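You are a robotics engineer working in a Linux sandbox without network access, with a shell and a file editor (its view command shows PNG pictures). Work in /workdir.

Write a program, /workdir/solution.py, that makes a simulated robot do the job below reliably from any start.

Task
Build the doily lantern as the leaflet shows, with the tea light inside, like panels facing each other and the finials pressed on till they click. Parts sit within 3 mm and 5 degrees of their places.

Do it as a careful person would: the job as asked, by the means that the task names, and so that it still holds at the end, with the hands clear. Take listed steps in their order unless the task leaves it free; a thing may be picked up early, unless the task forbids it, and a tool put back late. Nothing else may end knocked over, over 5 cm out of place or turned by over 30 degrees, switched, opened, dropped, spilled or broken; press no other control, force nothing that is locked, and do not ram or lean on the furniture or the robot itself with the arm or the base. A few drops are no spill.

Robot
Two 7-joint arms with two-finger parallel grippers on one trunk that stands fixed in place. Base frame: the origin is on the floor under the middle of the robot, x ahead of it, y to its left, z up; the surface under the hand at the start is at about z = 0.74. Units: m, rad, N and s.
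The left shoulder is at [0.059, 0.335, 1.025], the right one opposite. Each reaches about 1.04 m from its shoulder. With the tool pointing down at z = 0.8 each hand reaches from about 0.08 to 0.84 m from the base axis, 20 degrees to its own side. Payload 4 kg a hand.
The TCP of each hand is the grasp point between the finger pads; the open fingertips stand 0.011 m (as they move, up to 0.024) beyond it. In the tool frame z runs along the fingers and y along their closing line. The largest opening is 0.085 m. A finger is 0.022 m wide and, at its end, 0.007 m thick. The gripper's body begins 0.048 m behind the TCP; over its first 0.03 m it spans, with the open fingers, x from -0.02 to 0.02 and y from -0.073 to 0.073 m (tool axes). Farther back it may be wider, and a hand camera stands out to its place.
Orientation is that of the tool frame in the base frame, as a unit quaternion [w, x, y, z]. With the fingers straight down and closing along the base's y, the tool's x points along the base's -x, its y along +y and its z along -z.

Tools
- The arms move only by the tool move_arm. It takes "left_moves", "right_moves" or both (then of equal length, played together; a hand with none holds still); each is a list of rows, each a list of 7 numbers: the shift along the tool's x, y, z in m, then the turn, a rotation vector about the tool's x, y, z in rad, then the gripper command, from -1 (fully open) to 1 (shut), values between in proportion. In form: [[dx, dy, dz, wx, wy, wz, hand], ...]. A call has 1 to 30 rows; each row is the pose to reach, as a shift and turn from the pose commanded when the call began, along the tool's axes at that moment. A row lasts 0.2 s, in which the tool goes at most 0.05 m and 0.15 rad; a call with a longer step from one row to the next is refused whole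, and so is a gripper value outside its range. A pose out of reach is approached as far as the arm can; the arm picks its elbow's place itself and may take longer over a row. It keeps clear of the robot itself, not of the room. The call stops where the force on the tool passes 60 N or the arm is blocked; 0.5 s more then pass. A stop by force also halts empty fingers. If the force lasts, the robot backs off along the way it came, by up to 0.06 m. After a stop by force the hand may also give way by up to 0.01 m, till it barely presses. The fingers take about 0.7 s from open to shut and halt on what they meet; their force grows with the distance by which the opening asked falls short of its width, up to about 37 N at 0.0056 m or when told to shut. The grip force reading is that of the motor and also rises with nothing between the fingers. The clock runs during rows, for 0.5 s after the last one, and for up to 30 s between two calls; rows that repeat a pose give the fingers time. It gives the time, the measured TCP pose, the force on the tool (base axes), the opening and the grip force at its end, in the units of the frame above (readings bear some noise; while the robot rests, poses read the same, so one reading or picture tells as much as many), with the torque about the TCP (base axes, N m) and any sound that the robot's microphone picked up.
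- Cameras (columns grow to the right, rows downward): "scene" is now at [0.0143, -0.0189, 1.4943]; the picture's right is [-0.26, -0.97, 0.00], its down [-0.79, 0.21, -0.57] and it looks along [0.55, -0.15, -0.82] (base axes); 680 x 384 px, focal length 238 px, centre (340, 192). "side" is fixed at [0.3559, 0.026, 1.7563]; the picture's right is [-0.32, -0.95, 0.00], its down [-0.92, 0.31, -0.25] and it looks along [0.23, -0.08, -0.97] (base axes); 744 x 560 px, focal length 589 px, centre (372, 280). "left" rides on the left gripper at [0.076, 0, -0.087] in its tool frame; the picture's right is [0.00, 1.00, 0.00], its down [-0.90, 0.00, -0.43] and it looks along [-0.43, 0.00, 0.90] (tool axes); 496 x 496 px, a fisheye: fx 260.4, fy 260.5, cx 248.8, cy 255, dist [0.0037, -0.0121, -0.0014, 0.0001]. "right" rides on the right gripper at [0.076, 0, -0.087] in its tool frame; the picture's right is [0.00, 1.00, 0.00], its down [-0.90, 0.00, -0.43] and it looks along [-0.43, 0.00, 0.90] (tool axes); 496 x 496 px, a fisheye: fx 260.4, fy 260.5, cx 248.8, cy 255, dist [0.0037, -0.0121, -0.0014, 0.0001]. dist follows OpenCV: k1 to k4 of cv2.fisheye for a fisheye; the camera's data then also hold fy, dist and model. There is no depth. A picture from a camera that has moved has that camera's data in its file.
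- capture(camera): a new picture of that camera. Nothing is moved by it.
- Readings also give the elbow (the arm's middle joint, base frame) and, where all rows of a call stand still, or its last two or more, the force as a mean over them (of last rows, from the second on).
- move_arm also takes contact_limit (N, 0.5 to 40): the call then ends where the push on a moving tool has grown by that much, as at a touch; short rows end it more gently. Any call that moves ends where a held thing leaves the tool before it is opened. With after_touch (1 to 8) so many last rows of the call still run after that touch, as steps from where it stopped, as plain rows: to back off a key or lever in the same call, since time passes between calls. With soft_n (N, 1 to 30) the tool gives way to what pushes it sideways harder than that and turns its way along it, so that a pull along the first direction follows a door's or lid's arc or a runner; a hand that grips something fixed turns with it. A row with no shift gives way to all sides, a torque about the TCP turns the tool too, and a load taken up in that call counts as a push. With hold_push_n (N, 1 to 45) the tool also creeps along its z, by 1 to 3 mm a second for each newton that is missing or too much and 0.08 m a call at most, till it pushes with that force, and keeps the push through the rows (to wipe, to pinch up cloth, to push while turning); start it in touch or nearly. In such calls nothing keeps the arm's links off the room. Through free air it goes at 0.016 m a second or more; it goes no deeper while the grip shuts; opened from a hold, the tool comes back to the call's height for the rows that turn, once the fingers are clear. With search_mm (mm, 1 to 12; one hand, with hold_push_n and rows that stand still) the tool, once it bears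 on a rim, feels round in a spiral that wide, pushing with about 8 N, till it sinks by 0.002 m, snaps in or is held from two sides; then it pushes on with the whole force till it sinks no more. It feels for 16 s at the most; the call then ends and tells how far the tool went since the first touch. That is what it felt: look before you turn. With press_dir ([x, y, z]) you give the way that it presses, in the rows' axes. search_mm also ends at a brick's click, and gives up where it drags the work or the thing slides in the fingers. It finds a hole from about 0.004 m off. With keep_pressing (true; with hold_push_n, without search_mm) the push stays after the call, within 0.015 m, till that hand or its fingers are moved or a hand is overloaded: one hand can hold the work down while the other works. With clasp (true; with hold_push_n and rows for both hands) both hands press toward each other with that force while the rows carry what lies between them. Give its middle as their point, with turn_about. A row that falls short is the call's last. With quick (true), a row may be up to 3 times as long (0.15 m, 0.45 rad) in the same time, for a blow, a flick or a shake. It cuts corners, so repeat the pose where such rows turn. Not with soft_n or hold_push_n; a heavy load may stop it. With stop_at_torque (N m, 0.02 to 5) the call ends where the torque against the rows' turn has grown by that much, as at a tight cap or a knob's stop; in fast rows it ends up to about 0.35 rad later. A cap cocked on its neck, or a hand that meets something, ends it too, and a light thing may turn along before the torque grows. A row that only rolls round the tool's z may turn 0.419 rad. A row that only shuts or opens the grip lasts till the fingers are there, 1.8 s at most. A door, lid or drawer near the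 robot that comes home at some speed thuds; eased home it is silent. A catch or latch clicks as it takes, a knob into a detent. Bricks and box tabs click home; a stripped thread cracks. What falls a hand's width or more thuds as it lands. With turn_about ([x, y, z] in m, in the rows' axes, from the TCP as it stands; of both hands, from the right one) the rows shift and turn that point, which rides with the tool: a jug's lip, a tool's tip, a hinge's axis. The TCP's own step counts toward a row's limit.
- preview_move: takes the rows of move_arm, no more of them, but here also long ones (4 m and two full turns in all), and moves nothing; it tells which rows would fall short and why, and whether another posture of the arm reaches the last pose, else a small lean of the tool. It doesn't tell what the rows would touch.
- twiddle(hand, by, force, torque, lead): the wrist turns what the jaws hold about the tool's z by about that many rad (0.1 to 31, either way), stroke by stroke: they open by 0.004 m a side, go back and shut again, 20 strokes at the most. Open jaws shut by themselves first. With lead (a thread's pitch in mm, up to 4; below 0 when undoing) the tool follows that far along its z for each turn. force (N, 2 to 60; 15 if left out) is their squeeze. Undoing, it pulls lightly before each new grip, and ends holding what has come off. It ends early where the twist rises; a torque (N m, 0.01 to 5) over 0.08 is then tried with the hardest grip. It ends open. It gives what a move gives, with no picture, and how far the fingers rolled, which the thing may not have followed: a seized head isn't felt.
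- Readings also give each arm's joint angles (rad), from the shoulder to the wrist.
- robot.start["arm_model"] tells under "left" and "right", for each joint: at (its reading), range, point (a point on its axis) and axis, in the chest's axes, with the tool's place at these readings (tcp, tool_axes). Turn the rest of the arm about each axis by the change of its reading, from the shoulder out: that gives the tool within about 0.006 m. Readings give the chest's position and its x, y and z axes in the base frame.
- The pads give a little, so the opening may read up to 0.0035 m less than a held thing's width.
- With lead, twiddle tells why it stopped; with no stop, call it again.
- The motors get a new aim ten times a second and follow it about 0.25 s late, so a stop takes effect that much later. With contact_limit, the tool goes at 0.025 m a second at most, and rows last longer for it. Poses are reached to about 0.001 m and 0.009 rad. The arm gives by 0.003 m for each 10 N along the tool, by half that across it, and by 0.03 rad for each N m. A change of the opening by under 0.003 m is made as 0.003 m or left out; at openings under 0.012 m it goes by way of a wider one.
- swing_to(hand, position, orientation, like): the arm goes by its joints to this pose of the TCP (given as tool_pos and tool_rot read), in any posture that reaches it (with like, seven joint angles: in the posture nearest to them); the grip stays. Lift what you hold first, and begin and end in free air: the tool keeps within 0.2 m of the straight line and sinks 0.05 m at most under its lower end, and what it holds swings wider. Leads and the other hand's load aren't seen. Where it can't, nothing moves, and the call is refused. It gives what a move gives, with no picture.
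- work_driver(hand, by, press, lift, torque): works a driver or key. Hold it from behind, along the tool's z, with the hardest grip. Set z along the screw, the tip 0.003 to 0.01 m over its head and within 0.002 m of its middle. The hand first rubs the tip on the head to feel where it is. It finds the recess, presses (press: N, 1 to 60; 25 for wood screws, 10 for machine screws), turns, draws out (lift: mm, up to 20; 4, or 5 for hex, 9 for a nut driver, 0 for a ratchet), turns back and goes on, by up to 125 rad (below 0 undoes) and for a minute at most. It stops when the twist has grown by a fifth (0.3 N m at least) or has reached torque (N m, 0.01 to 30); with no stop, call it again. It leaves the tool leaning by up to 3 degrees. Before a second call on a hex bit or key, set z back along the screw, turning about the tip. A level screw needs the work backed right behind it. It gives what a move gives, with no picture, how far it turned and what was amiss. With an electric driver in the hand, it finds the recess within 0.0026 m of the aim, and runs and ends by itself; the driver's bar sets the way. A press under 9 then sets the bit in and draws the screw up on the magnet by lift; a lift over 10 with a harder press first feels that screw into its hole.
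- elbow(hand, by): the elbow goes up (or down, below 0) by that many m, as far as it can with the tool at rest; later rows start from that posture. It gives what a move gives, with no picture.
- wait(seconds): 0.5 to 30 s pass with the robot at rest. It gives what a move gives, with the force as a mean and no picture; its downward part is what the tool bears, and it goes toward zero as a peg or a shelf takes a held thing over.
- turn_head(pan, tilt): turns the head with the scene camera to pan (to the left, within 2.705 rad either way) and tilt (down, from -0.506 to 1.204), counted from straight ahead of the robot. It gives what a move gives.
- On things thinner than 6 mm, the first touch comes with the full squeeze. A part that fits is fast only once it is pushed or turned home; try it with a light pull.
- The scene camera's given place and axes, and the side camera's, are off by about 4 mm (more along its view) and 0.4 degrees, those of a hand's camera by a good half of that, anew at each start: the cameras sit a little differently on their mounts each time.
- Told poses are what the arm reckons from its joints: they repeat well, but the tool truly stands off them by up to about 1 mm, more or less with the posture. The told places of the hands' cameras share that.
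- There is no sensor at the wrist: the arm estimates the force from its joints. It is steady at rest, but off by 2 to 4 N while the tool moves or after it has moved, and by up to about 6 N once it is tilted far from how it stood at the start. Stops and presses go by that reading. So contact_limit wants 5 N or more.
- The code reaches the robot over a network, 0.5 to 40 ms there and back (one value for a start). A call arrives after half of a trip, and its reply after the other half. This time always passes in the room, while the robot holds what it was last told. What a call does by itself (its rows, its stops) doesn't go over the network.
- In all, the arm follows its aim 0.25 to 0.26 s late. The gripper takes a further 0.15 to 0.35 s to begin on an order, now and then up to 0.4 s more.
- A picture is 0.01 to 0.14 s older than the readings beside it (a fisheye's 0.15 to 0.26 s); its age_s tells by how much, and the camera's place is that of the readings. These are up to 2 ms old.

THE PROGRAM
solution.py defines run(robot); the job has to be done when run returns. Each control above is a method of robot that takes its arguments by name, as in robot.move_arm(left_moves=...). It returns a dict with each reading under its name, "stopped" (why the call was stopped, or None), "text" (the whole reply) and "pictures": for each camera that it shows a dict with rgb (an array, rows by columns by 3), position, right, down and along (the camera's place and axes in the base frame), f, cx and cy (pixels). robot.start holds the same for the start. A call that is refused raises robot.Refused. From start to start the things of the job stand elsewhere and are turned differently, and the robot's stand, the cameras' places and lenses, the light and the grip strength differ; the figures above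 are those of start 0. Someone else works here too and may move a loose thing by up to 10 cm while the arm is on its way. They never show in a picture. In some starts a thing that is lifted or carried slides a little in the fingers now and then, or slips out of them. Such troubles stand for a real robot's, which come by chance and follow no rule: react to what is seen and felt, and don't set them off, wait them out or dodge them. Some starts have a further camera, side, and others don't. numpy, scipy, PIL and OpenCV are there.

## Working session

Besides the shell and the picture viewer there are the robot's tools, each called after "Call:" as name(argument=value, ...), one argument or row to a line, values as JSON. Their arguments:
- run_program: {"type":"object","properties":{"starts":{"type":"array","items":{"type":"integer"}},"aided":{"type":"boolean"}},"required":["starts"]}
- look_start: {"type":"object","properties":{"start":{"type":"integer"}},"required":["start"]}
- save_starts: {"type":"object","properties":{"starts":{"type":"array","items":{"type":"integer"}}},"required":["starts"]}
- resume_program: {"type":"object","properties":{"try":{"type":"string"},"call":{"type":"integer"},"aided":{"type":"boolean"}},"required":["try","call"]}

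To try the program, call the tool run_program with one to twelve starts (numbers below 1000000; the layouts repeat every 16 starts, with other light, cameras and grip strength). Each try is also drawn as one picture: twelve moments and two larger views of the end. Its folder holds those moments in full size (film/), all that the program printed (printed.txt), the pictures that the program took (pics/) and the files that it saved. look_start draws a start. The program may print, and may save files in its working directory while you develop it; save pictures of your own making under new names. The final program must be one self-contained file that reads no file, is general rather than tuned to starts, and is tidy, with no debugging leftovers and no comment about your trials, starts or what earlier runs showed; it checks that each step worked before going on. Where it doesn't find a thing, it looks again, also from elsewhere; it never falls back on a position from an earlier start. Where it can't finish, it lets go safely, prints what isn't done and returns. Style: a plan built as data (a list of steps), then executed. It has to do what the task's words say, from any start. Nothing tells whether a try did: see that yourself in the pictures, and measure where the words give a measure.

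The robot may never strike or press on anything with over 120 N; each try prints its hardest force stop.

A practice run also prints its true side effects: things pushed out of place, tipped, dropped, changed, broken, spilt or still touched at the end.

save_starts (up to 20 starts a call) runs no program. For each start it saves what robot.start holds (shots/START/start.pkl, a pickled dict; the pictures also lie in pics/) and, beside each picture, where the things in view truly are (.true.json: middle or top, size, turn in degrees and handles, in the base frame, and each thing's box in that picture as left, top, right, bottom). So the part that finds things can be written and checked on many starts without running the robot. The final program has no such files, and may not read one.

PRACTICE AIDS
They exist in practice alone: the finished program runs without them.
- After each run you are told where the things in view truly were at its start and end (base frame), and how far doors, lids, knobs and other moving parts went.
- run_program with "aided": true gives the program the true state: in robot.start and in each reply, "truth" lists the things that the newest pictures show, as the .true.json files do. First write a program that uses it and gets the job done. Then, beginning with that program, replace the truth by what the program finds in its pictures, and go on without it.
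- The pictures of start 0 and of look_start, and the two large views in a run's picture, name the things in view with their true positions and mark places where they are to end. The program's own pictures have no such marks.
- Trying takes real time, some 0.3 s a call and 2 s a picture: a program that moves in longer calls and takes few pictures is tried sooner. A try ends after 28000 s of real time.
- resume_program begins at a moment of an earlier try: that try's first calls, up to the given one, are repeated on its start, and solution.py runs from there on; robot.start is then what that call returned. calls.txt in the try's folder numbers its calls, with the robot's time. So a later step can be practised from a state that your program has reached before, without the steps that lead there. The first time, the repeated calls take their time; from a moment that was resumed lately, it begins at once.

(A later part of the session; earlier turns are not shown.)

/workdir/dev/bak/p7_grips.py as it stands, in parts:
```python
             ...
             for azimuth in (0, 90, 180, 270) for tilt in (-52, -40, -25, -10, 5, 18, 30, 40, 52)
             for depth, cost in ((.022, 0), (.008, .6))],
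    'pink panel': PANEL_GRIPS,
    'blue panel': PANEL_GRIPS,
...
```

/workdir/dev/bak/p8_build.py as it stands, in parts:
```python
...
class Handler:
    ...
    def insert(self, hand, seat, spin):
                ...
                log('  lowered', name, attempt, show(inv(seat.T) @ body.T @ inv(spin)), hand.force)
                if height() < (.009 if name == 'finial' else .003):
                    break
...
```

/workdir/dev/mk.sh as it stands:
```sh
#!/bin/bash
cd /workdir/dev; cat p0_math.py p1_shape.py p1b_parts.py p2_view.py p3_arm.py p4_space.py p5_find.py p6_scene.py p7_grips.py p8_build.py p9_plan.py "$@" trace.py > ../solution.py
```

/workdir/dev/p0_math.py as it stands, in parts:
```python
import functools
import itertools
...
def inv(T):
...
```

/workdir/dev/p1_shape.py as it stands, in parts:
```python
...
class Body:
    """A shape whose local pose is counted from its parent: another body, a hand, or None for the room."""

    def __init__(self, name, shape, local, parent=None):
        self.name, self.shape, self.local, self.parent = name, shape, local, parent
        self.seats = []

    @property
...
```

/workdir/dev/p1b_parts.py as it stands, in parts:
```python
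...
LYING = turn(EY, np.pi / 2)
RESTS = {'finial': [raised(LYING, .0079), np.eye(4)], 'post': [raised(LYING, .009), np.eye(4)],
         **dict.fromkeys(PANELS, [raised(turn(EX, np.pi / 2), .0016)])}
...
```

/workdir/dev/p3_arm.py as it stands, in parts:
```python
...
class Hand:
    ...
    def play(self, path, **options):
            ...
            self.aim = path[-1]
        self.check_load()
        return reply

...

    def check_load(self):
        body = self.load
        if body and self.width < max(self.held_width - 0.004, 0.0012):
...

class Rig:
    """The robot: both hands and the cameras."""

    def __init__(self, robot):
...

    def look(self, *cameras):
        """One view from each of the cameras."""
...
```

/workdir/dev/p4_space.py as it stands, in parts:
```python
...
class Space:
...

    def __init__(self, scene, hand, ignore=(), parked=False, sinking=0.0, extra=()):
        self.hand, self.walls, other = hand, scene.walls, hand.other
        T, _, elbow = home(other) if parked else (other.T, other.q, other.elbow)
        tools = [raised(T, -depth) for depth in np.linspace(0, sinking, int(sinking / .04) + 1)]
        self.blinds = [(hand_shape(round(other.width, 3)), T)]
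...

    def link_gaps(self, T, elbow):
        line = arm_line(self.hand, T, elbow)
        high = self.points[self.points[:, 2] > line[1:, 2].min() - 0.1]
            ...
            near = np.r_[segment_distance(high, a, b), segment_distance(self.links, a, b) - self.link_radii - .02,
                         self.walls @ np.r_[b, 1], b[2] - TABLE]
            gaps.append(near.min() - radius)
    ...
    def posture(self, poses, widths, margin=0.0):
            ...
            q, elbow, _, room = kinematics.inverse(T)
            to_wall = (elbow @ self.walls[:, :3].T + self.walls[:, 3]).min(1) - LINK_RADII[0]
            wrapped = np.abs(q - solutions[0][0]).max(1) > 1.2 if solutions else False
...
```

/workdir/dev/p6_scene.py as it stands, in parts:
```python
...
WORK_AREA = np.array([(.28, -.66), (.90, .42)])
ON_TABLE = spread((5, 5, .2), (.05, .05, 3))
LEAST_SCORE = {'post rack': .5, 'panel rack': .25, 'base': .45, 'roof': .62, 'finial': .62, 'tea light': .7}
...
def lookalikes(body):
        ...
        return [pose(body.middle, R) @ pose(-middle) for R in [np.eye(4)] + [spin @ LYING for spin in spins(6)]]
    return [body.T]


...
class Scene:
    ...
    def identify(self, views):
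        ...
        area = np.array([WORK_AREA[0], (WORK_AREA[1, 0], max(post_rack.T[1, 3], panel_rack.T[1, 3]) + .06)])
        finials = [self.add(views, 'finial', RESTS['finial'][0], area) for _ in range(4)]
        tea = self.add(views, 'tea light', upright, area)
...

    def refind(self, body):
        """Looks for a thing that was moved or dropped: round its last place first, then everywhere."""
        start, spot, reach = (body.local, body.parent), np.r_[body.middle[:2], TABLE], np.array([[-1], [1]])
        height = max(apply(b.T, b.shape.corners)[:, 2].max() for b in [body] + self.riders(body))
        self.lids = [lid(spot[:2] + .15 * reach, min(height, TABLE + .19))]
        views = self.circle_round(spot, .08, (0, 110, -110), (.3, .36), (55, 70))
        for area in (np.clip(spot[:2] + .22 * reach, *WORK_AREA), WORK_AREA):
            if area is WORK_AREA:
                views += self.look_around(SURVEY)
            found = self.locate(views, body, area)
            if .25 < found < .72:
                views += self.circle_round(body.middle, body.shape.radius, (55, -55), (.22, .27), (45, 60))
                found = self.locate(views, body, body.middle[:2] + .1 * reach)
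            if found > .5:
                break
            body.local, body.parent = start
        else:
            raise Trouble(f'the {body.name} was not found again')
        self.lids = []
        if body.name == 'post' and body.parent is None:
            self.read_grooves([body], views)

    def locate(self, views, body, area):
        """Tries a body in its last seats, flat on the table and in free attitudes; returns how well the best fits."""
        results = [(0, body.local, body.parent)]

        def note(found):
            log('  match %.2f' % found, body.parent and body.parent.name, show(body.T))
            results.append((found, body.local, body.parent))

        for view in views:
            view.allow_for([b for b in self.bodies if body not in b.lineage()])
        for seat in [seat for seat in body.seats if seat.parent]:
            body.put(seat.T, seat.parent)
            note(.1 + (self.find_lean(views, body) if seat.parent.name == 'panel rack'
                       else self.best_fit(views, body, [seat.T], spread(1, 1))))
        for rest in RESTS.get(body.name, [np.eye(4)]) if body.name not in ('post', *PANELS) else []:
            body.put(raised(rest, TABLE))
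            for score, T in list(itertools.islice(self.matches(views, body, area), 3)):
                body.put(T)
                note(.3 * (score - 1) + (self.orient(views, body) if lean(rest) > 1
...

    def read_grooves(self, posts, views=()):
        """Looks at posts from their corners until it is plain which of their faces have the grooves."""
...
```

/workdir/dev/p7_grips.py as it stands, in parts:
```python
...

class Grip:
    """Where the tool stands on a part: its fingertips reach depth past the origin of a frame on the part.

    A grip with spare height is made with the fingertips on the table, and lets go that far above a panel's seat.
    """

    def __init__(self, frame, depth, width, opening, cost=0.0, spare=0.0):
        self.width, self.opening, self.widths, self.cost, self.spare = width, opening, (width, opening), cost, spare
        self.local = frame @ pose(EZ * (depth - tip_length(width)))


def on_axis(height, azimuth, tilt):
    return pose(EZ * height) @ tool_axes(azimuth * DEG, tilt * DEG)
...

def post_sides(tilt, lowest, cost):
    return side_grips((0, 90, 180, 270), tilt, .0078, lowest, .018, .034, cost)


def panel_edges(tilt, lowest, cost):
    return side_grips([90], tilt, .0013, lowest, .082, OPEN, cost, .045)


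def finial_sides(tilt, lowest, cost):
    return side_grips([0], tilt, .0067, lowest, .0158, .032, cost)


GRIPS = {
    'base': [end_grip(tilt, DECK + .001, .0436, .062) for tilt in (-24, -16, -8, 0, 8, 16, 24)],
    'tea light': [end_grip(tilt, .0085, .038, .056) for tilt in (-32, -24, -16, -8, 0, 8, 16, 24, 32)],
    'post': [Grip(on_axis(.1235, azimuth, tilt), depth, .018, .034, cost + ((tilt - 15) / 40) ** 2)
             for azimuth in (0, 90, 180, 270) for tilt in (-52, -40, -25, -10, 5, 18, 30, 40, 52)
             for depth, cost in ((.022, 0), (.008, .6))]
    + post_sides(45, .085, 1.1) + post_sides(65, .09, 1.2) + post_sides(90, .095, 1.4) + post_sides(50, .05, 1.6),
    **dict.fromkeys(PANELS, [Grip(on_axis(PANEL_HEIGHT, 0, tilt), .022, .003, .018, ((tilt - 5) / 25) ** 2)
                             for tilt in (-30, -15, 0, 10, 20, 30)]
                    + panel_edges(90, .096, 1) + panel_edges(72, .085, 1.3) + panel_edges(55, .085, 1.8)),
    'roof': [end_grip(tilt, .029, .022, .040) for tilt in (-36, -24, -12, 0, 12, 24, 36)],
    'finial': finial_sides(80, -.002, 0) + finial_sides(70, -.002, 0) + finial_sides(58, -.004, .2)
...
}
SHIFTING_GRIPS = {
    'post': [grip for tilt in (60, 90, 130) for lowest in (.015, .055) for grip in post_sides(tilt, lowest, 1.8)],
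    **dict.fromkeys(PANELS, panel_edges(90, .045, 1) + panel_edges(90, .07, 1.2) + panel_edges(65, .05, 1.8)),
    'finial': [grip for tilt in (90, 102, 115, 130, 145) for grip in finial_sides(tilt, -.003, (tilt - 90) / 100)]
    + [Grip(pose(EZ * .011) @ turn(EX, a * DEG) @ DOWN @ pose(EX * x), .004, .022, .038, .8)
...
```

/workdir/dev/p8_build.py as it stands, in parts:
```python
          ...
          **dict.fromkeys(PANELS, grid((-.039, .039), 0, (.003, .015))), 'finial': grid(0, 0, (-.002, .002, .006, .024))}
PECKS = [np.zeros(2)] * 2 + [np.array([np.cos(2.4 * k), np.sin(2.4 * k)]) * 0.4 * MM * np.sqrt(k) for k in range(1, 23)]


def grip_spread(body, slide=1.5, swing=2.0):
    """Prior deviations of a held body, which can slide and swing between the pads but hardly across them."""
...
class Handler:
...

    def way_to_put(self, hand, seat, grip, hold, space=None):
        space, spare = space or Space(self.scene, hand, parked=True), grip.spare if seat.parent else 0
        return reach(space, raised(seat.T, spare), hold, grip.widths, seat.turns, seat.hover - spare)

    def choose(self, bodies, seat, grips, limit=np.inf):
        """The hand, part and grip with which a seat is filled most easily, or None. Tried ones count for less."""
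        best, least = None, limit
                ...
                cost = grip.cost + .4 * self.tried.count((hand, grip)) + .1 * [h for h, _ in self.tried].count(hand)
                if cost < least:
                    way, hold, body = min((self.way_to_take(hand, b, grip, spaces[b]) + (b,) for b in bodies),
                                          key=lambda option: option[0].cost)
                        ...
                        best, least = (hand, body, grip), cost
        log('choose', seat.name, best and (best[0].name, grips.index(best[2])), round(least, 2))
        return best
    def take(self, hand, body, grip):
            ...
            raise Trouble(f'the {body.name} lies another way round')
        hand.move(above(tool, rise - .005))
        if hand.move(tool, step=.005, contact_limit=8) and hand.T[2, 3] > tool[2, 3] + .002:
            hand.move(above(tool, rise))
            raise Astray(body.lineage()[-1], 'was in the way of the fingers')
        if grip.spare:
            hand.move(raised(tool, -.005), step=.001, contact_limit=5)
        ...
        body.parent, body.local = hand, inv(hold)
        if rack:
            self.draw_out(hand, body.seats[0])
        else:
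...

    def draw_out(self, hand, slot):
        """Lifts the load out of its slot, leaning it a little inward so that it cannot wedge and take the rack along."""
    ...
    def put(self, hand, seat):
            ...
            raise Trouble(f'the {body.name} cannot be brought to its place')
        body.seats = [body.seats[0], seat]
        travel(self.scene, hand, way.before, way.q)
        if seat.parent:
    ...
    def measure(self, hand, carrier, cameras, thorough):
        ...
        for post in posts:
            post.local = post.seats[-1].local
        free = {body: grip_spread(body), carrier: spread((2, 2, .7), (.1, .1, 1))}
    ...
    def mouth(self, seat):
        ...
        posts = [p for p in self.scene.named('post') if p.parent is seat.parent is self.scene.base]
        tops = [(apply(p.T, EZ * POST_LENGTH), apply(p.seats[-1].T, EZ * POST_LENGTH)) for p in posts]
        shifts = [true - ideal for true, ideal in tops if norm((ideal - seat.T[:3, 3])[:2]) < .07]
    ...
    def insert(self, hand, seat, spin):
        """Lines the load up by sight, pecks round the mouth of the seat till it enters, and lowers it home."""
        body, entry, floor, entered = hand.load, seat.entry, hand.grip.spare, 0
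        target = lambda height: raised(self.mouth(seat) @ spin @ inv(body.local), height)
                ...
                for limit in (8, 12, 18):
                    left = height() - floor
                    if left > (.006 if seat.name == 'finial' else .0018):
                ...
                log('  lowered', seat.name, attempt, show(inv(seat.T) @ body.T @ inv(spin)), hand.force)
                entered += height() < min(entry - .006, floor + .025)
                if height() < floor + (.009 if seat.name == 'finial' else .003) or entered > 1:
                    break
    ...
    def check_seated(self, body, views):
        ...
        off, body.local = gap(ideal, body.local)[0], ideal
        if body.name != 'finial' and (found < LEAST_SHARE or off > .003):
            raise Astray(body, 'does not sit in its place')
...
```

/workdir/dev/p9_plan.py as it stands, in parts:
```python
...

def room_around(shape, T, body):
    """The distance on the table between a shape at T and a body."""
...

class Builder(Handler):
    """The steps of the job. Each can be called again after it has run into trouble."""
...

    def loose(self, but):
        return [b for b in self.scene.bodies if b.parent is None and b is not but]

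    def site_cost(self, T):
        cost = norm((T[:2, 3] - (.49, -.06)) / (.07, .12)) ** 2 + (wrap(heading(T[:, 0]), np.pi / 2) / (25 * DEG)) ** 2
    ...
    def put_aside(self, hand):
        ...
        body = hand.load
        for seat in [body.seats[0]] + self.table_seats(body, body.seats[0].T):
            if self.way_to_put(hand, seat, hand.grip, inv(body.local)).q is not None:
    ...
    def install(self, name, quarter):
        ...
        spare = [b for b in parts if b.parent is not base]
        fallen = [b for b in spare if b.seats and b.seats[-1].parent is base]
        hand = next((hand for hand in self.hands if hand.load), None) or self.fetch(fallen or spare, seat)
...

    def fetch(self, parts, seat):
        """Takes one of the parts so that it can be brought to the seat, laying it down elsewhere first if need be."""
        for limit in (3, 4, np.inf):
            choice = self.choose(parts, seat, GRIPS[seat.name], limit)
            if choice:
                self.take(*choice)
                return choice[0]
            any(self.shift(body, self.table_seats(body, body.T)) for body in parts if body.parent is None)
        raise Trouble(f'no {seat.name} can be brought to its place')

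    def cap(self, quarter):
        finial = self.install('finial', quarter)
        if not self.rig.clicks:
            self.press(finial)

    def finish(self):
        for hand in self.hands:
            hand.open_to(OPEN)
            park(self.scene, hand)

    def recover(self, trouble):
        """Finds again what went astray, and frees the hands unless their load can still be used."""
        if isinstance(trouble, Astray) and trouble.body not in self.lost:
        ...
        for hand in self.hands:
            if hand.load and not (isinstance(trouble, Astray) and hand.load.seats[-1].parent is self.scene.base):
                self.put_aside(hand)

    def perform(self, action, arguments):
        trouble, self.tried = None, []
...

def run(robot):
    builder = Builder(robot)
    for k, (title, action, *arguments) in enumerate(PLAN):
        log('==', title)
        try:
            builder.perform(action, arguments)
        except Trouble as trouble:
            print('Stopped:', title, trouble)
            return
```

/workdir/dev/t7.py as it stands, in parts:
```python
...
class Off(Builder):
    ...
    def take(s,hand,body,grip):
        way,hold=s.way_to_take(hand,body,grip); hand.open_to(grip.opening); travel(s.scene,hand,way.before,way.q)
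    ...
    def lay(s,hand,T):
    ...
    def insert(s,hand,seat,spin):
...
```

```bash
cd /workdir/dev; export OMP_NUM_THREADS=1; cat > /tmp/e.py <<'E'
exec(open('ed.py').read())
# ---- trunk for links, hypothetical other arm
between('p4_space.py',"    def __init__(self, scene, hand, ignore=()","        tools = [raised","""    def __init__(self, scene, hand, ignore=(), parked=False, sinking=0.0, extra=(), beside=None):
        self.hand, self.walls, other = hand, scene.walls, hand.other
        T, elbow = beside or (home(other)[::2] if parked else (other.T, other.elbow))
""")
sub('p4_space.py',"""    def link_gaps(self, T, elbow):
""","""    def off_walls(self, joints):
        \"\"\"How far joints of the arm are from the walls and from the trunk.\"\"\"
        trunk = np.maximum(joints[..., 0] - .08, self.hand.side * joints[..., 1] - .20)
        return np.minimum((joints @ self.walls[:, :3].T + self.walls[:, 3]).min(-1), trunk)

    def link_gaps(self, T, elbow):
""")
sub('p4_space.py',"self.walls @ np.r_[b, 1], b[2] - TABLE]","self.off_walls(b), b[2] - TABLE]")
sub('p4_space.py',"to_wall = (elbow @ self.walls[:, :3].T + self.walls[:, 3]).min(1) - LINK_RADII[0]","to_wall = self.off_walls(elbow) - LINK_RADII[0]")
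# ---- both hands are checked
sub('p3_arm.py',"        self.check_load()\n","        self.rig.check_loads()\n",2)
between('p3_arm.py',"\n    def check_load(self):","\n\nclass Rig","")
sub('p3_arm.py',"    def look(self, *cameras):","""    def check_loads(self):
        for hand in self.hands.values():
            body = hand.load
            if body and hand.width < max(hand.held_width - 0.004, 0.0012):
                hand.load = None
                body.put(body.T)
                raise Astray(body, 'slipped out of the fingers')

    def look(self, *cameras):""")
# ---- grips
between('p7_grips.py',"class Grip:","def on_axis","""class Grip:
    \"\"\"Where the tool stands on a part: its fingertips reach depth past the origin of a frame on the part.\"\"\"

    def __init__(self, frame, depth, width, opening, cost=0.0):
        self.width, self.opening, self.widths, self.cost = width, opening, (width, opening), cost
        self.local = frame @ pose(EZ * (depth - tip_length(width)))


""")
between('p7_grips.py',"def post_sides","def finial_sides","""def post_sides(tilt, lowest, cost):
    return side_grips((0, 90, 180, 270), tilt, .0065, lowest, .018, .034, cost)


def panel_faces(x, z, tilts, depth, cost):
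    \"\"\"Grips on a panel's faces, for which the fingers come over a point of its outline.\"\"\"
    return [Grip(pose(EX * x) @ on_axis(z, azimuth, sign * tilt), depth, .003, .018, cost)
            for tilt in tilts for azimuth, sign in ((0, 1), (180, -1))]


def panel_edges(height, tilt, skew, cost):
    \"\"\"Pinches across a panel's width, for which the fingertips reach only to the middle of its thickness.\"\"\"
    s, c = np.sin(skew * DEG), np.cos(skew * DEG)
    depth = .041 * s - PAD / np.tan(tilt * DEG)
    return [Grip(on_axis(height, 90 + way * skew, sign * tilt), depth, .082 * c + .0032 * s, OPEN, cost)
            for sign in (1, -1) for way in ((1, -1) if skew else (1,))]


""")
sub('p7_grips.py',"""             for depth, cost in ((.022, 0), (.008, .6))]
    + post_sides(45, .085, 1.1) + post_sides(65, .09, 1.2) + post_sides(90, .095, 1.4) + post_sides(50, .05, 1.6),
""","""             for depth, cost in ((.022, 0), (.008, .6))],
""")
sub('p7_grips.py',"""                             for tilt in (-30, -15, 0, 10, 20, 30)]
                    + panel_edges(90, .096, 1) + panel_edges(72, .085, 1.3) + panel_edges(55, .085, 1.8)),
""","""                             for tilt in (-30, -15, 0, 10, 20, 30)]),
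""")
between('p7_grips.py',"SHIFTING_GRIPS = {","    'finial': [grip for","""PICKING_GRIPS = {
    'post': [grip for tilt in (90, 65, 115, 40, 140) for lowest in (.045, .025, .004, .07)
             for grip in post_sides(tilt, lowest, abs(tilt - 90) / 80 + 8 * abs(lowest - .045))],
    **dict.fromkeys(PANELS, panel_faces(-.041, .0545, (90, 65), .02, 0) + panel_faces(-.041, .095, (90, 115), .012, .3)
                    + panel_faces(-.039, .107, (30, 45, 60), .02, .1) + panel_faces(-.028, .109, (0, -30), .012, .3)
                    + panel_faces(0, .109, (0, 25), .009, .5)
                    + [grip for height in (.04, .015, .06) for tilt, skew in ((90, 0), (70, 0), (50, 0), (90, 12), (90, 24))
                       for grip in panel_edges(height, tilt, skew, .6 + (90 - tilt) / 30 + skew / 20 + 8 * abs(height - .04))]),
""")
# ---- handler
between('p8_build.py',"    def way_to_put(","    def choose(","""    def way_to_put(self, hand, seat, grip, hold, space=None):
        return reach(space or Space(self.scene, hand, parked=True), seat.T, hold, grip.widths, seat.turns, seat.hover)

""")
sub('p8_build.py','''"""The hand, part and grip with which a seat is filled most easily, or None. Tried ones count for less."""''','''"""The best hand, part and grip for a seat, or only for picking up, or None. Tried ones count for less."""''')
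sub('p8_build.py',"""                    if cost < least:
                        cost += self.way_to_put(""","""                    if cost < least and seat:
                        cost += self.way_to_put(""")
sub('p8_build.py',"log('choose', seat.name,","log('choose', bodies and bodies[0].name,")
between('p8_build.py',"        if grip.spare:","        if rack:\n            self.draw_out","""        if grip.opening == OPEN:
            hand.move(above(tool, -.005), step=.001, contact_limit=5)
            log('  table', show(inv(tool) @ hand.T), hand.force)
        if not self.shut(hand, grip):
            hand.move(above(tool, rise))
            raise Astray(body.lineage()[-1], 'was missed by the grip')
        if rack:
            body.slot = Seat(body.name, levelled(body.local), rack, rack.shape.corners[:, 2].max() - RACK_FLOOR, rise)
        body.origin, body.seat = body.slot if rack else Seat(body.name, laid_flat(body.shape, body.T)), None
        hand.load, body.parent, body.local = body, hand, inv(hold)
""")
sub('p8_build.py',"self.draw_out(hand, body.seats[0])","self.draw_out(hand, body.slot)")
sub('p8_build.py',"""        hand.move(above(tool, rise - .005))
""","""        hand.move(above(tool, rise - .005))
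        if grip.opening == OPEN and not hand.move(above(tool, .007), step=.005, contact_limit=8):
            hand.settle(above(tool, .007), tool[:3, 3])
            tool = above(hand.aim, -.007)
""")
sub('p8_build.py',"    def draw_out(self","""    def shut(self, hand, grip):
        \"\"\"Closes the fingers for a grip; opens them again unless they meet the width expected.\"\"\"
        least, most = (.072, .0835) if grip.opening == OPEN else (max(grip.width - .0035, .0012), grip.width + .0015)
        hand.open_to(max(grip.width - .006, 0))
        hand.stay(2)
        hand.grip, hand.held_width = grip, hand.width
        if least < hand.width < most and hand.width > max(grip.width - .005, 0):
            return True
        hand.open_to(grip.opening)
        return False

    def meeting(self, giver, grip, hold):
        \"\"\"The way to a place in the air where the other hand can get to hold on the load, both hands forming a V.\"\"\"
        scene, body, own, best = self.scene, giver.load, inv(giver.load.local), Reach()
        if box_distance(apply(inv(hold) @ own, hand_skin(round(giver.width, 2))), hand_boxes(grip.opening)).min() < .015:
            return best
        down, across = unit(own[:3, 2] + hold[:3, 2]), unit(own[:3, 2] - hold[:3, 2])
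        level = pose(R=np.diag([giver.side, -giver.side, -1]) @ [np.cross(across, down), across, down])
        spaces = [Space(scene, hand, parked=True) for hand in (giver, giver.other)]
        for place, yaw, pitch, roll in itertools.product(MEETING_PLACES, (0, 30, -30), (0, -30), (0, 20, -20)):
            cost = 3 * (place[2] - .9) + (abs(yaw) + abs(pitch) + abs(roll)) / 200
            T = (pose(place) @ turn(EZ, yaw * DEG) @ turn(EY, pitch * DEG) @ turn(EX, roll * DEG) @ level
                 @ pose(-body.shape.middle))
            if cost < best.cost and spaces[0].box_gaps(T, body.shape.boxes).min() > .025:
                effort, q = spaces[0].posture([T @ own @ BACK, T @ own], giver.grip.widths, .008)
                if cost + effort < best.cost:
                    elbow = giver.kinematics.forward(q[None])[0][0, 3]
                    space = Space(scene, giver.other, [body], beside=(T @ own, elbow))
                    cost += effort + space.posture([T @ hold @ BACK, T @ hold], grip.widths, .004)[0]
                    if cost < best.cost:
                        best = Reach(cost, T @ own, None, T @ own @ BACK, q)
        return best

    def hand_over(self, giver, seat):
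        \"\"\"Passes the load to the other hand, in a grip with which that can bring it to the seat.\"\"\"
        scene, body, taker, options = self.scene, giver.load, giver.other, []
        grips = [(g.cost + self.way_to_put(taker, seat, g, g.local).cost, g) for g in GRIPS[body.name]]
        for cost, grip in sorted(grips, key=first):
            for hold in [spin @ grip.local for spin in SYMMETRY[body.name]]:
                if cost < min([np.inf] + [option[0] - .5 for option in options]):
                    way = self.meeting(giver, grip, hold)
                    options.append((cost + way.cost, way, grip, hold))
        cost, way, grip, hold = min(options + [(np.inf, None, None, None)], key=first)
        if cost == np.inf:
            raise Trouble(f'the {body.name} cannot be passed to the other hand')
        log('meeting', taker.name, GRIPS[body.name].index(grip), round(cost, 2), way.T[:3, 3], len(options))
        taker.open_to(grip.opening)
        travel(scene, giver, way.before, way.q)
        giver.move(way.T, step=.02)
        tool = body.T @ hold
        q = Space(scene, taker, [body]).posture([tool @ BACK, tool], grip.widths)[1]
        if q is None or not try_routes(scene, taker, tool @ BACK, q):
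            raise Trouble(f'the {taker.name} hand cannot get to the {body.name}')
        views, held = self.rig.look(taker.name, giver.name), body.local
        skewed = [body.T @ turn(EZ, a * DEG) for a in (0, -20, -10, 10, 20)]
        scene.best_fit(views, body, skewed + slips(body), spread(3, 4))
        found = share(fit(views, {body: spread(2, 3), views[1]: spread(1.2, .2)}, scene.bodies, reaches=(3, 2)), body)
        log('  in hand %.2f' % found, show(inv(held) @ body.local), groove_turn(views, body, scene.bodies) if body.name == 'post' else '')
        if found < .4:
            body.local = held
            raise Trouble(f'the {body.name} is not held as it should be')
        tool = body.T @ hold
        taker.move(tool @ BACK)
        blocked = taker.move(tool, step=.005, contact_limit=8) and gap(taker.T, tool)[0] > .003
        if blocked or not self.shut(taker, grip):
            taker.move(tool @ BACK)
            raise Trouble(f'the {taker.name} hand missed the {body.name}')
        giver.load, taker.load, body.parent, body.local = None, body, taker, inv(hold)
        giver.open_to(giver.grip.opening)
        giver.move(giver.aim @ BACK, step=.008, contact_limit=10)

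    def drag(self, body):
        \"\"\"Draws a part that cannot be gripped to a freer place, under the tip of a shut hand.\"\"\"
        scene, best, T, shape = self.scene, Reach(), body.T, body.shape
        spaces, others = [Space(scene, hand, [body], parked=True) for hand in self.hands], self.loose(but=body)
        jam = lambda d: box_distance(apply(inv(shifted(T, d)), spaces[0].points), shape.boxes).min()
        room = lambda d: min([.06] + [room_around(shape, shifted(T, d), other) for other in others])
        pulls = [spin[:3, 0] * length for spin in spins(16) for length in (.05, .09)]
        pulls = [(.3 * norm((body.middle + d)[:2] - (.52, -.1)) - 10 * room(d) + 2 * norm(d), d) for d in pulls
                 if all(jam(s * d) > min(jam(0 * d), 0) - .002 for s in (.1, .25, .5, .75, 1))]
        over = body.middle + (np.vstack([np.eye(3), -np.eye(3), [0, 0, 0]]) * np.ptp(shape.corners, axis=0) * .3) @ T[:3, :3].T
        tops = [p + EZ * (.2 - cast([(shape, T)], p + EZ * .2, -EZ[None])[0][0]) for p in over]
        for (cost, pull), top in itertools.product(sorted(pulls, key=first)[:6], tops):
            cost += 10 * (top[2] - TABLE) + 5 * norm(top - body.middle) + 2 * np.cross(top - body.middle, unit(pull))[2] ** 2 / .01
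            for space, azimuth, tilt in itertools.product(spaces, np.arange(8) * np.pi / 4, (0, 25, -25, -45)):
                if np.isfinite(top[2]) and cost + abs(tilt) / 50 + .05 < best.cost:
                    tool = pose(top) @ tool_axes(azimuth, tilt * DEG) @ pose((-PAD * np.sign(tilt), 0, -tip_length(0)))
                    effort, q = space.posture([raised(tool, .04), shifted(tool, pull), tool], [0], -.002)
                    if cost + abs(tilt) / 50 + effort < best.cost:
                        best, hand, way = Reach(cost + abs(tilt) / 50 + effort, tool, None, raised(tool, .04), q), space.hand, pull
        if best.q is None:
            raise Trouble(f'the {body.name} cannot be reached')
        log('drag', hand.name, way, show(best.T), best.cost)
        hand.open_to(0)
        travel(scene, hand, best.before, best.q)
        hand.move(raised(best.T, .006), step=.005, contact_limit=8)
        hand.move(raised(best.T, -.012), step=.002, contact_limit=6)
        hand.move(shifted(hand.aim, way), step=.005, contact_limit=12)
        log('  dragged', show(inv(best.T) @ hand.T), hand.force)
        body.put(shifted(T, (hand.T - best.T)[:3, 3] * (1, 1, 0)))
        hand.rise(.06)
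        scene.refind(body)

    def loose(self, but):
        return [b for b in self.scene.bodies if b.parent is None and b is not but]

    def draw_out(self""")
sub('p8_build.py',"        body.seats = [body.seats[0], seat]\n","        body.seat = seat\n")
sub('p8_build.py',"post.local = post.seats[-1].local","post.local = post.seat.local")
sub('p8_build.py',"apply(p.seats[-1].T, EZ","apply(p.seat.T, EZ")
sub('p8_build.py',"body, entry, floor, entered = hand.load, seat.entry, hand.grip.spare, 0","body, entry, entered = hand.load, seat.entry, 0")
sub('p8_build.py',"left = height() - floor","left = height()")
sub('p8_build.py',"min(entry - .006, floor + .025)","min(entry - .006, .025)")
sub('p8_build.py',"height() < floor + (.009","height() < (.009")
sub('p8_build.py',"found < LEAST_SHARE or off > .003","found < .45 or off > .003")
sub('p8_build.py',"def grip_spread(","""MEETING_PLACES = [(x, y, z) for z in (.9, 1.0) for x, y in ((.55, 0), (.5, -.15), (.5, .15), (.65, -.1), (.42, 0))]
BACK = pose(-EZ * .05)


def room_around(shape, T, body):
    \"\"\"The distance on the table between a shape at T and a body.\"\"\"
    frame = flat_pose(*T[:2, 3], 0, heading(T[:, np.abs(T[2, :3]).argmin()]))
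    corners = apply(inv(frame) @ T, shape.corners)
    outline = np.array([[corners.min(0) - EZ, corners.max(0) + EZ]])
    return box_distance(apply(inv(frame) @ body.T, body.shape.skin), outline)[0]


def grip_spread(""")
sub('p8_build.py',"for k in range(1, 23)]\n\n\n","for k in range(1, 23)]\n")
sub('p1_shape.py',"        self.seats = []\n","        self.slot = self.origin = self.seat = None\n")
sub('p1_shape.py','''    """A shape whose local pose is counted from its parent: another body, a hand, or None for the room."""''','''    """A shape whose local pose is counted from its parent: another body, a hand, or None for the room.

    A part remembers its slot in a rack, the place that it was last taken from and the seat that it was brought to.
    """''')
# ---- plan
between('p9_plan.py',"def room_around","class Builder","")
between('p9_plan.py',"    def loose(self","    def site_cost","")
sub('p9_plan.py',"SHIFTING_GRIPS","PICKING_GRIPS")
sub('p9_plan.py',"for seat in [body.seats[0]] + self.table_seats(body, body.seats[0].T):","for seat in [body.slot or body.origin, body.origin] + self.table_seats(body, body.origin.T):")
sub('p9_plan.py',"fallen = [b for b in spare if b.seats and b.seats[-1].parent is base]","fallen = [b for b in spare if b.parent is None and b.origin and (b.slot or not b.seat or b.seat.parent)]")
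between('p9_plan.py',"    def fetch(","    def cap(","""    def fetch(self, parts, seat):
        \"\"\"Gets one of the parts into a hand that can bring it to the seat; returns that hand.

        A part that lies awkwardly is passed from hand to hand, laid down elsewhere or dragged out first.
        \"\"\"
        name, loose = seat.name, [b for b in parts if b.parent is None]
        passed = name in ('post', *PANELS)
        for limit in (3, 4, np.inf, np.inf, np.inf):
            choice = self.choose(parts, seat, GRIPS[name], limit)
            if choice:
                self.take(*choice)
                return choice[0]
            choice = passed and loose and self.choose(loose, None, PICKING_GRIPS[name], limit)
            if choice:
                self.take(*choice)
                self.hand_over(choice[0], seat)
                return choice[0].other
            if loose and (passed or not any(self.shift(b, self.table_seats(b, b.T)) for b in loose)) and limit > 3:
                self.drag(loose[0])
        raise Trouble(f'no {name} can be brought to its place')

""")
sub('p9_plan.py',"hand.load.seats[-1].parent is self.scene.base","hand.load.seat and hand.load.seat.parent is self.scene.base")
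between('p9_plan.py',"def run(robot):",None,'''def run(robot):
    builder = Builder(robot)
    for k, (title, action, *arguments) in enumerate(PLAN):
        log('==', title)
        try:
            builder.perform(action, arguments)
        except Trouble as trouble:
            builder.give_up()
            print(f'Stopped, because {trouble}. Not done:', '; '.join(step[0] for step in PLAN[k:]))
            return
''')
sub('p9_plan.py',"""    def perform(self""","""    def give_up(self):
        \"\"\"Puts down what is held, if need be right below the hand, and takes the hands away.\"\"\"
        for hand in self.hands:
            with contextlib.suppress(Trouble):
                if hand.load:
                    self.put_aside(hand)
            with contextlib.suppress(Trouble):
                if hand.load:
                    hand.move(raised(hand.aim, TABLE - hand.aim[2, 3]), step=.005, contact_limit=6)
                    self.let_go(hand, hand.load.T)
        with contextlib.suppress(Trouble):
            self.finish()

    def perform(self""")
sub('p0_math.py',"import functools","import contextlib\nimport functools")
# ---- scene
between('p6_scene.py',"    def refind(","    def read_grooves","""    def refind(self, body):
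        \"\"\"Looks for a thing that was moved or dropped: round its last place first, then everywhere.\"\"\"
        start, spot, reach = (body.local, body.parent), np.r_[body.middle[:2], TABLE], np.array([[-1], [1]])
        height = max(apply(b.T, b.shape.corners)[:, 2].max() for b in [body] + self.riders(body))
        self.lids = [lid(spot[:2] + .15 * reach, min(height, TABLE + .19))]
        views = self.circle_round(spot, .08, (0, 110, -110), (.3, .36), (55, 70))
        for area in (np.clip(spot[:2] + .25 * reach, *DROP_AREA), DROP_AREA):
            if area is DROP_AREA:
                views += self.look_around(SURVEY)
            found = self.locate(views, body, area)
            if found > .35 and (found < .75 or body.parent is None and body.name in LONE_PROBES):
                close = self.circle_round(body.middle, body.shape.radius, (55, -55), (.22, .27), (45, 60))
                views += close
                found = self.locate(views[:3] + close if area is not DROP_AREA else views, body, body.middle[:2] + .1 * reach)
            if found > .55:
                break
            body.local, body.parent = start
        else:
            raise Trouble(f'the {body.name} was not found again')
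        self.lids = []
        if body.name == 'post' and body.parent is None:
            self.read_grooves([body], views)

    def locate(self, views, body, area):
        \"\"\"Tries a body in its last seats, flat on the table and in free attitudes; returns how well the best fits.\"\"\"
        results, lone = [(0, body.local, body.parent)], body.name in LONE_PROBES

        def note(outline, bonus):
            colours = resemblance(views, body.name, body.T[None], 2)[0] if lone else outline
            log('  match %.2f %.2f %.2f' % (outline, colours, bonus), body.parent and body.parent.name, show(body.T))
            results.append(((outline + colours) / 2 + bonus, body.local, body.parent))

        for view in views:
            view.allow_for([b for b in self.bodies if body not in b.lineage()])
        for seat in [seat for seat in (body.slot, body.seat) if seat and seat.parent]:
            body.put(seat.T, seat.parent)
            note(self.find_lean(views, body) if seat.parent.name == 'panel rack'
                 else self.best_fit(views, body, [seat.T], spread(1, 1)), .08)
        body.put(pose(EZ * TABLE))
        for score, T in [] if lone else list(itertools.islice(self.matches(views, body, area), 3)):
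            body.put(T)
            note(self.best_fit(views, body, [T], level_spread(body)), .3 * (score - 1))
        for T in tumble(views, body, area)[:3] if lone else []:
            body.put(T)
            found = self.best_fit(views, body, lookalikes(body), spread(4, 6), (6, 4, 2.5, 2))
            if self.is_free(body, body.T):
                note(found, -.04)
                flat = laid_flat(body.shape, body.T)
                if abs(apply(flat, body.shape.middle)[2] - body.middle[2]) < .006:
                    body.put(flat)
                    note(self.best_fit(views, body, [flat], level_spread(body)), 0)
        found, body.local, body.parent = max(results, key=first)
        log('refound', body.name, body.middle, show(body.T), '%.2f' % found)
        return found

""")
sub('p6_scene.py',"ON_TABLE = spread","DROP_AREA = np.array([(.20, -.72), (.95, .55)])\nON_TABLE = spread")
sub('p6_scene.py',"""    return [body.T]
""","""    return [shifted(body.T, body.T[:3, k] * d) for k, d in ((0, 0), (1, .003), (1, -.003), (2, .004), (2, -.004))]
""")
sub('p6_scene.py',"RESTS['finial'][0], area)","raised(LYING, .0079), area)")
between('p1b_parts.py',"RESTS = {","\n\n# ---","")
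sub('t7.py',"body.seats=[Seat(body.name,body.T)]","body.origin=Seat(body.name,body.T)")
sub('t7.py',"raised(seat.T,hand.grip.spare)","seat.T")
E
python /tmp/e.py; grep -n "seats\b\|spare\|RESTS" p*.py | grep -v "table_seats\|def shift\|in seats" ; cat > /tmp/x.py <<'E'
exec(open('/workdir/dev/b1.py').read())
CASES=[('019_start20',82,91,'post'),('019_start21',275,288,'blue panel'),('019_start23',222,233,'pink panel'),('013_start7',300,312,'blue panel'),('013_start6',938,968,'post'),('019_start22',522,528,'finial'),('019_start22',589,598,'finial'),('019_start22',609,618,'finial')]
for run,lo,hi,n in CASES:
    sc,vs=bench(run,lo,hi); b=min(sc.named(n),key=lambda b:b.T[0,3]*0-(.7<b.T[2,3]<.88 or b.T[2,3]>.89)) if n=='finial' else lost(sc,n); vs=vs[:4]; print(run,len(vs),b.middle); t=time.time()
    sc.locate(vs,b,np.clip(b.middle[:2]+np.array([[-.25],[.25]]),*DROP_AREA)); print('%.1fs'%(time.time()-t))
    pickle.dump(b.T,open('/tmp/%s_%d.pkl'%(run,lo),'wb'))
E
python /tmp/x.py | cut -c1-130
```

```text
p6_scene.py:275:        """Tries a body in its last seats, flat on the table and in free attitudes; returns how well the best fits."""
p8_build.py:47:    """Takes parts and puts them into seats or on the table."""
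p9_plan.py:48:        """Moves a part to the first of these seats that can be reached; says whether there was one."""
p9_plan.py:107:        spare = [b for b in parts if b.parent is not base]
p9_plan.py:108:        fallen = [b for b in spare if b.parent is None and b.origin and (b.slot or not b.seat or b.seat.parent)]
p9_plan.py:109:        hand = next((hand for hand in self.hands if hand.load), None) or self.fetch(fallen or spare, seat)
019_start20 3 [0.6953 0.2717 0.8755]
  match 0.92 0.94 -0.04 None [695.34 271.81 774.86] mm rot [-71.7  -82.41 -61.42]
  match 0.66 0.86 -0.04 None [693.67 277.46 786.62] mm rot [-108.01  -15.83   -5.31]
  match 0.91 0.94 -0.04 None [694.55 271.61 777.1 ] mm rot [-73.33 -82.39 -60.52]
refound post [0.6883 0.3446 0.76  ] [695.34 271.81 774.86] mm rot [-71.7  -82.41 -61.42] 0.89
1.7s
019_start21 3 [0.5215 0.0811 0.9312]
  match 0.82 0.80 -0.04 None [ 593.03 -134.42  753.61] mm rot [  49.96 -112.8  -122.69]
  match 0.82 0.80 -0.04 None [ 593.04 -134.37  754.74] mm rot [  50.12 -113.46 -121.94]
  match 0.37 0.48 -0.04 None [542.8  -36.75 777.19] mm rot [  61.93 -104.98  127.67]
refound blue panel [ 0.5673 -0.0863  0.754 ] [ 593.04 -134.37  754.74] mm rot [  50.12 -113.46 -121.94] 0.77
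2.5s
019_start23 3 [ 0.5608 -0.0189  0.9706]
  match 0.51 0.73 -0.04 None [623.18 -41.82 785.59] mm rot [107.73 -31.72 106.67]
  match 0.53 0.79 0.00 None [622.21 -44.2  781.04] mm rot [107.91 -32.98 107.93]
  match 0.31 0.58 -0.04 None [617.74 -43.17 778.72] mm rot [103.53 -26.68 114.37]
  match 0.26 0.48 0.00 None [615.95 -45.46 781.  ] mm rot [111.49 -28.04 111.49]
  match 0.23 0.32 -0.04 None [679.93 -76.94 846.93] mm rot [169.58 -49.12   2.53]
  match 0.21 0.27 0.00 None [680.54 -80.76 849.  ] mm rot [172.85 -50.21   0.  ]
refound pink panel [ 0.6674 -0.0747  0.7811] [622.21 -44.2  781.04] mm rot [107.91 -32.98 107.93] 0.66
2.5s
013_start7 3 [0.5613 0.0731 0.9097]
  match 0.92 1.00 -0.04 None [361.53  91.38 741.71] mm rot [71.7  63.24 63.76]
  match 0.91 1.00 0.00 None [361.58  91.4  741.82] mm rot [72.65 63.66 63.71]
  match 0.31 0.47 -0.04 None [406.19  63.64 833.79] mm rot [  8.06 158.44  47.14]
  match 0.11 0.17 0.00 None [417.45  91.77 849.  ] mm rot [  -8.63 -179.79    0.01]
  match 0.16 0.29 -0.04 None [405.76  18.55 770.9 ] mm rot [ 19.71 131.86 101.01]
refound blue panel [0.4156 0.0842 0.7419] [361.58  91.4  741.82] mm rot [72.65 63.66 63.71] 0.96
2.6s
013_start6 4 [ 0.3271 -0.3902  1.0411]
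  match 0.66 0.98 -0.04 None [ 347.24 -339.57  750.46] mm rot [-98.22 -46.71 -95.52]
  match 0.68 0.97 0.00 None [ 346.92 -339.43  748.97] mm rot [-97.04 -46.01 -97.03]
  match 0.61 0.81 -0.04 None [ 431.93 -234.35  747.14] mm rot [ 39.99 -82.25  39.38]
  match 0.59 0.78 0.00 None [ 431.38 -236.41  748.97] mm rot [ 39.52 -83.57  39.52]
refound post [ 0.3941 -0.2817  0.749 ] [ 346.92 -339.43  748.97] mm rot [-97.04 -46.01 -97.03] 0.82
1.6s
019_start22 2 [ 0.749  -0.1905  0.9486]
  match 0.95 1.00 -0.04 None [ 651.13 -244.72  750.  ] mm rot [ 38.09  86.31 -36.71]
  match 0.93 1.00 0.00 None [ 651.12 -244.82  748.01] mm rot [ 36.21  84.61 -36.22]
refound finial [ 0.6586 -0.2527  0.748 ] [ 651.12 -244.82  748.01] mm rot [ 36.21  84.61 -36.22] 0.96
0.4s
019_start22 3 [ 0.6582 -0.2516  0.7666]
  match 0.97 1.00 -0.04 None [ 654.5  -237.1   747.87] mm rot [ 36.84  86.71 -34.  ]
  match 0.96 1.00 0.00 None [ 654.28 -237.12  747.82] mm rot [ 34.44  85.14 -34.44]
refound finial [ 0.6621 -0.2447  0.7478] [ 654.28 -237.12  747.82] mm rot [ 34.44  85.14 -34.44] 0.98
0.7s
019_start22 3 [ 0.3647 -0.0308  0.8952]
  match 0.85 1.00 -0.04 None [ 493.23 -127.67  747.81] mm rot [ 40.46  85.64 -38.67]
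  match 0.82 1.00 0.00 None [ 493.29 -128.03  747.9 ] mm rot [ 38.09  84.03 -38.08]
  match 0.87 0.99 -0.04 None [ 491.83 -126.74  745.58] mm rot [ 38.71  86.01 -36.41]
  match 0.83 1.00 0.00 None [ 493.27 -128.24  747.9 ] mm rot [ 36.4   84.56 -36.4 ]
refound finial [ 0.5008 -0.1362  0.7479] [ 493.27 -128.24  747.9 ] mm rot [ 36.4   84.56 -36.4 ] 0.92
0.9s
```

```bash
cd /workdir; ls dev; wc -l dev/p*.py
```

```text
b1.py
bak
bak2
cache.py
dbg.py
e1.py
e2.py
e3.py
e4.py
e5.py
e6.py
e7.py
e8.py
ed.py
eh.py
fake.py
g1.py
g2.py
lg.sh
lib0.py
mk.sh
mont.py
off.py
old_arm.py
old_parts.py
p0_math.py
p1_shape.py
p1b_parts.py
p2_view.py
p3_arm.py
p4_space.py
p5_find.py
p6_scene.py
p7_grips.py
p8_build.py
p9_plan.py
slides.py
sv.py
t1.py
t2.py
t3.py
t4.py
t5.py
t6.py
t7.py
t8.py
t9.py
trace.py
truth.py
   106 dev/p0_math.py
   136 dev/p1_shape.py
   106 dev/p1b_parts.py
   238 dev/p2_view.py
   214 dev/p3_arm.py
   212 dev/p4_space.py
   190 dev/p5_find.py
   328 dev/p6_scene.py
   105 dev/p7_grips.py
   380 dev/p8_build.py
   208 dev/p9_plan.py
  2223 total
```

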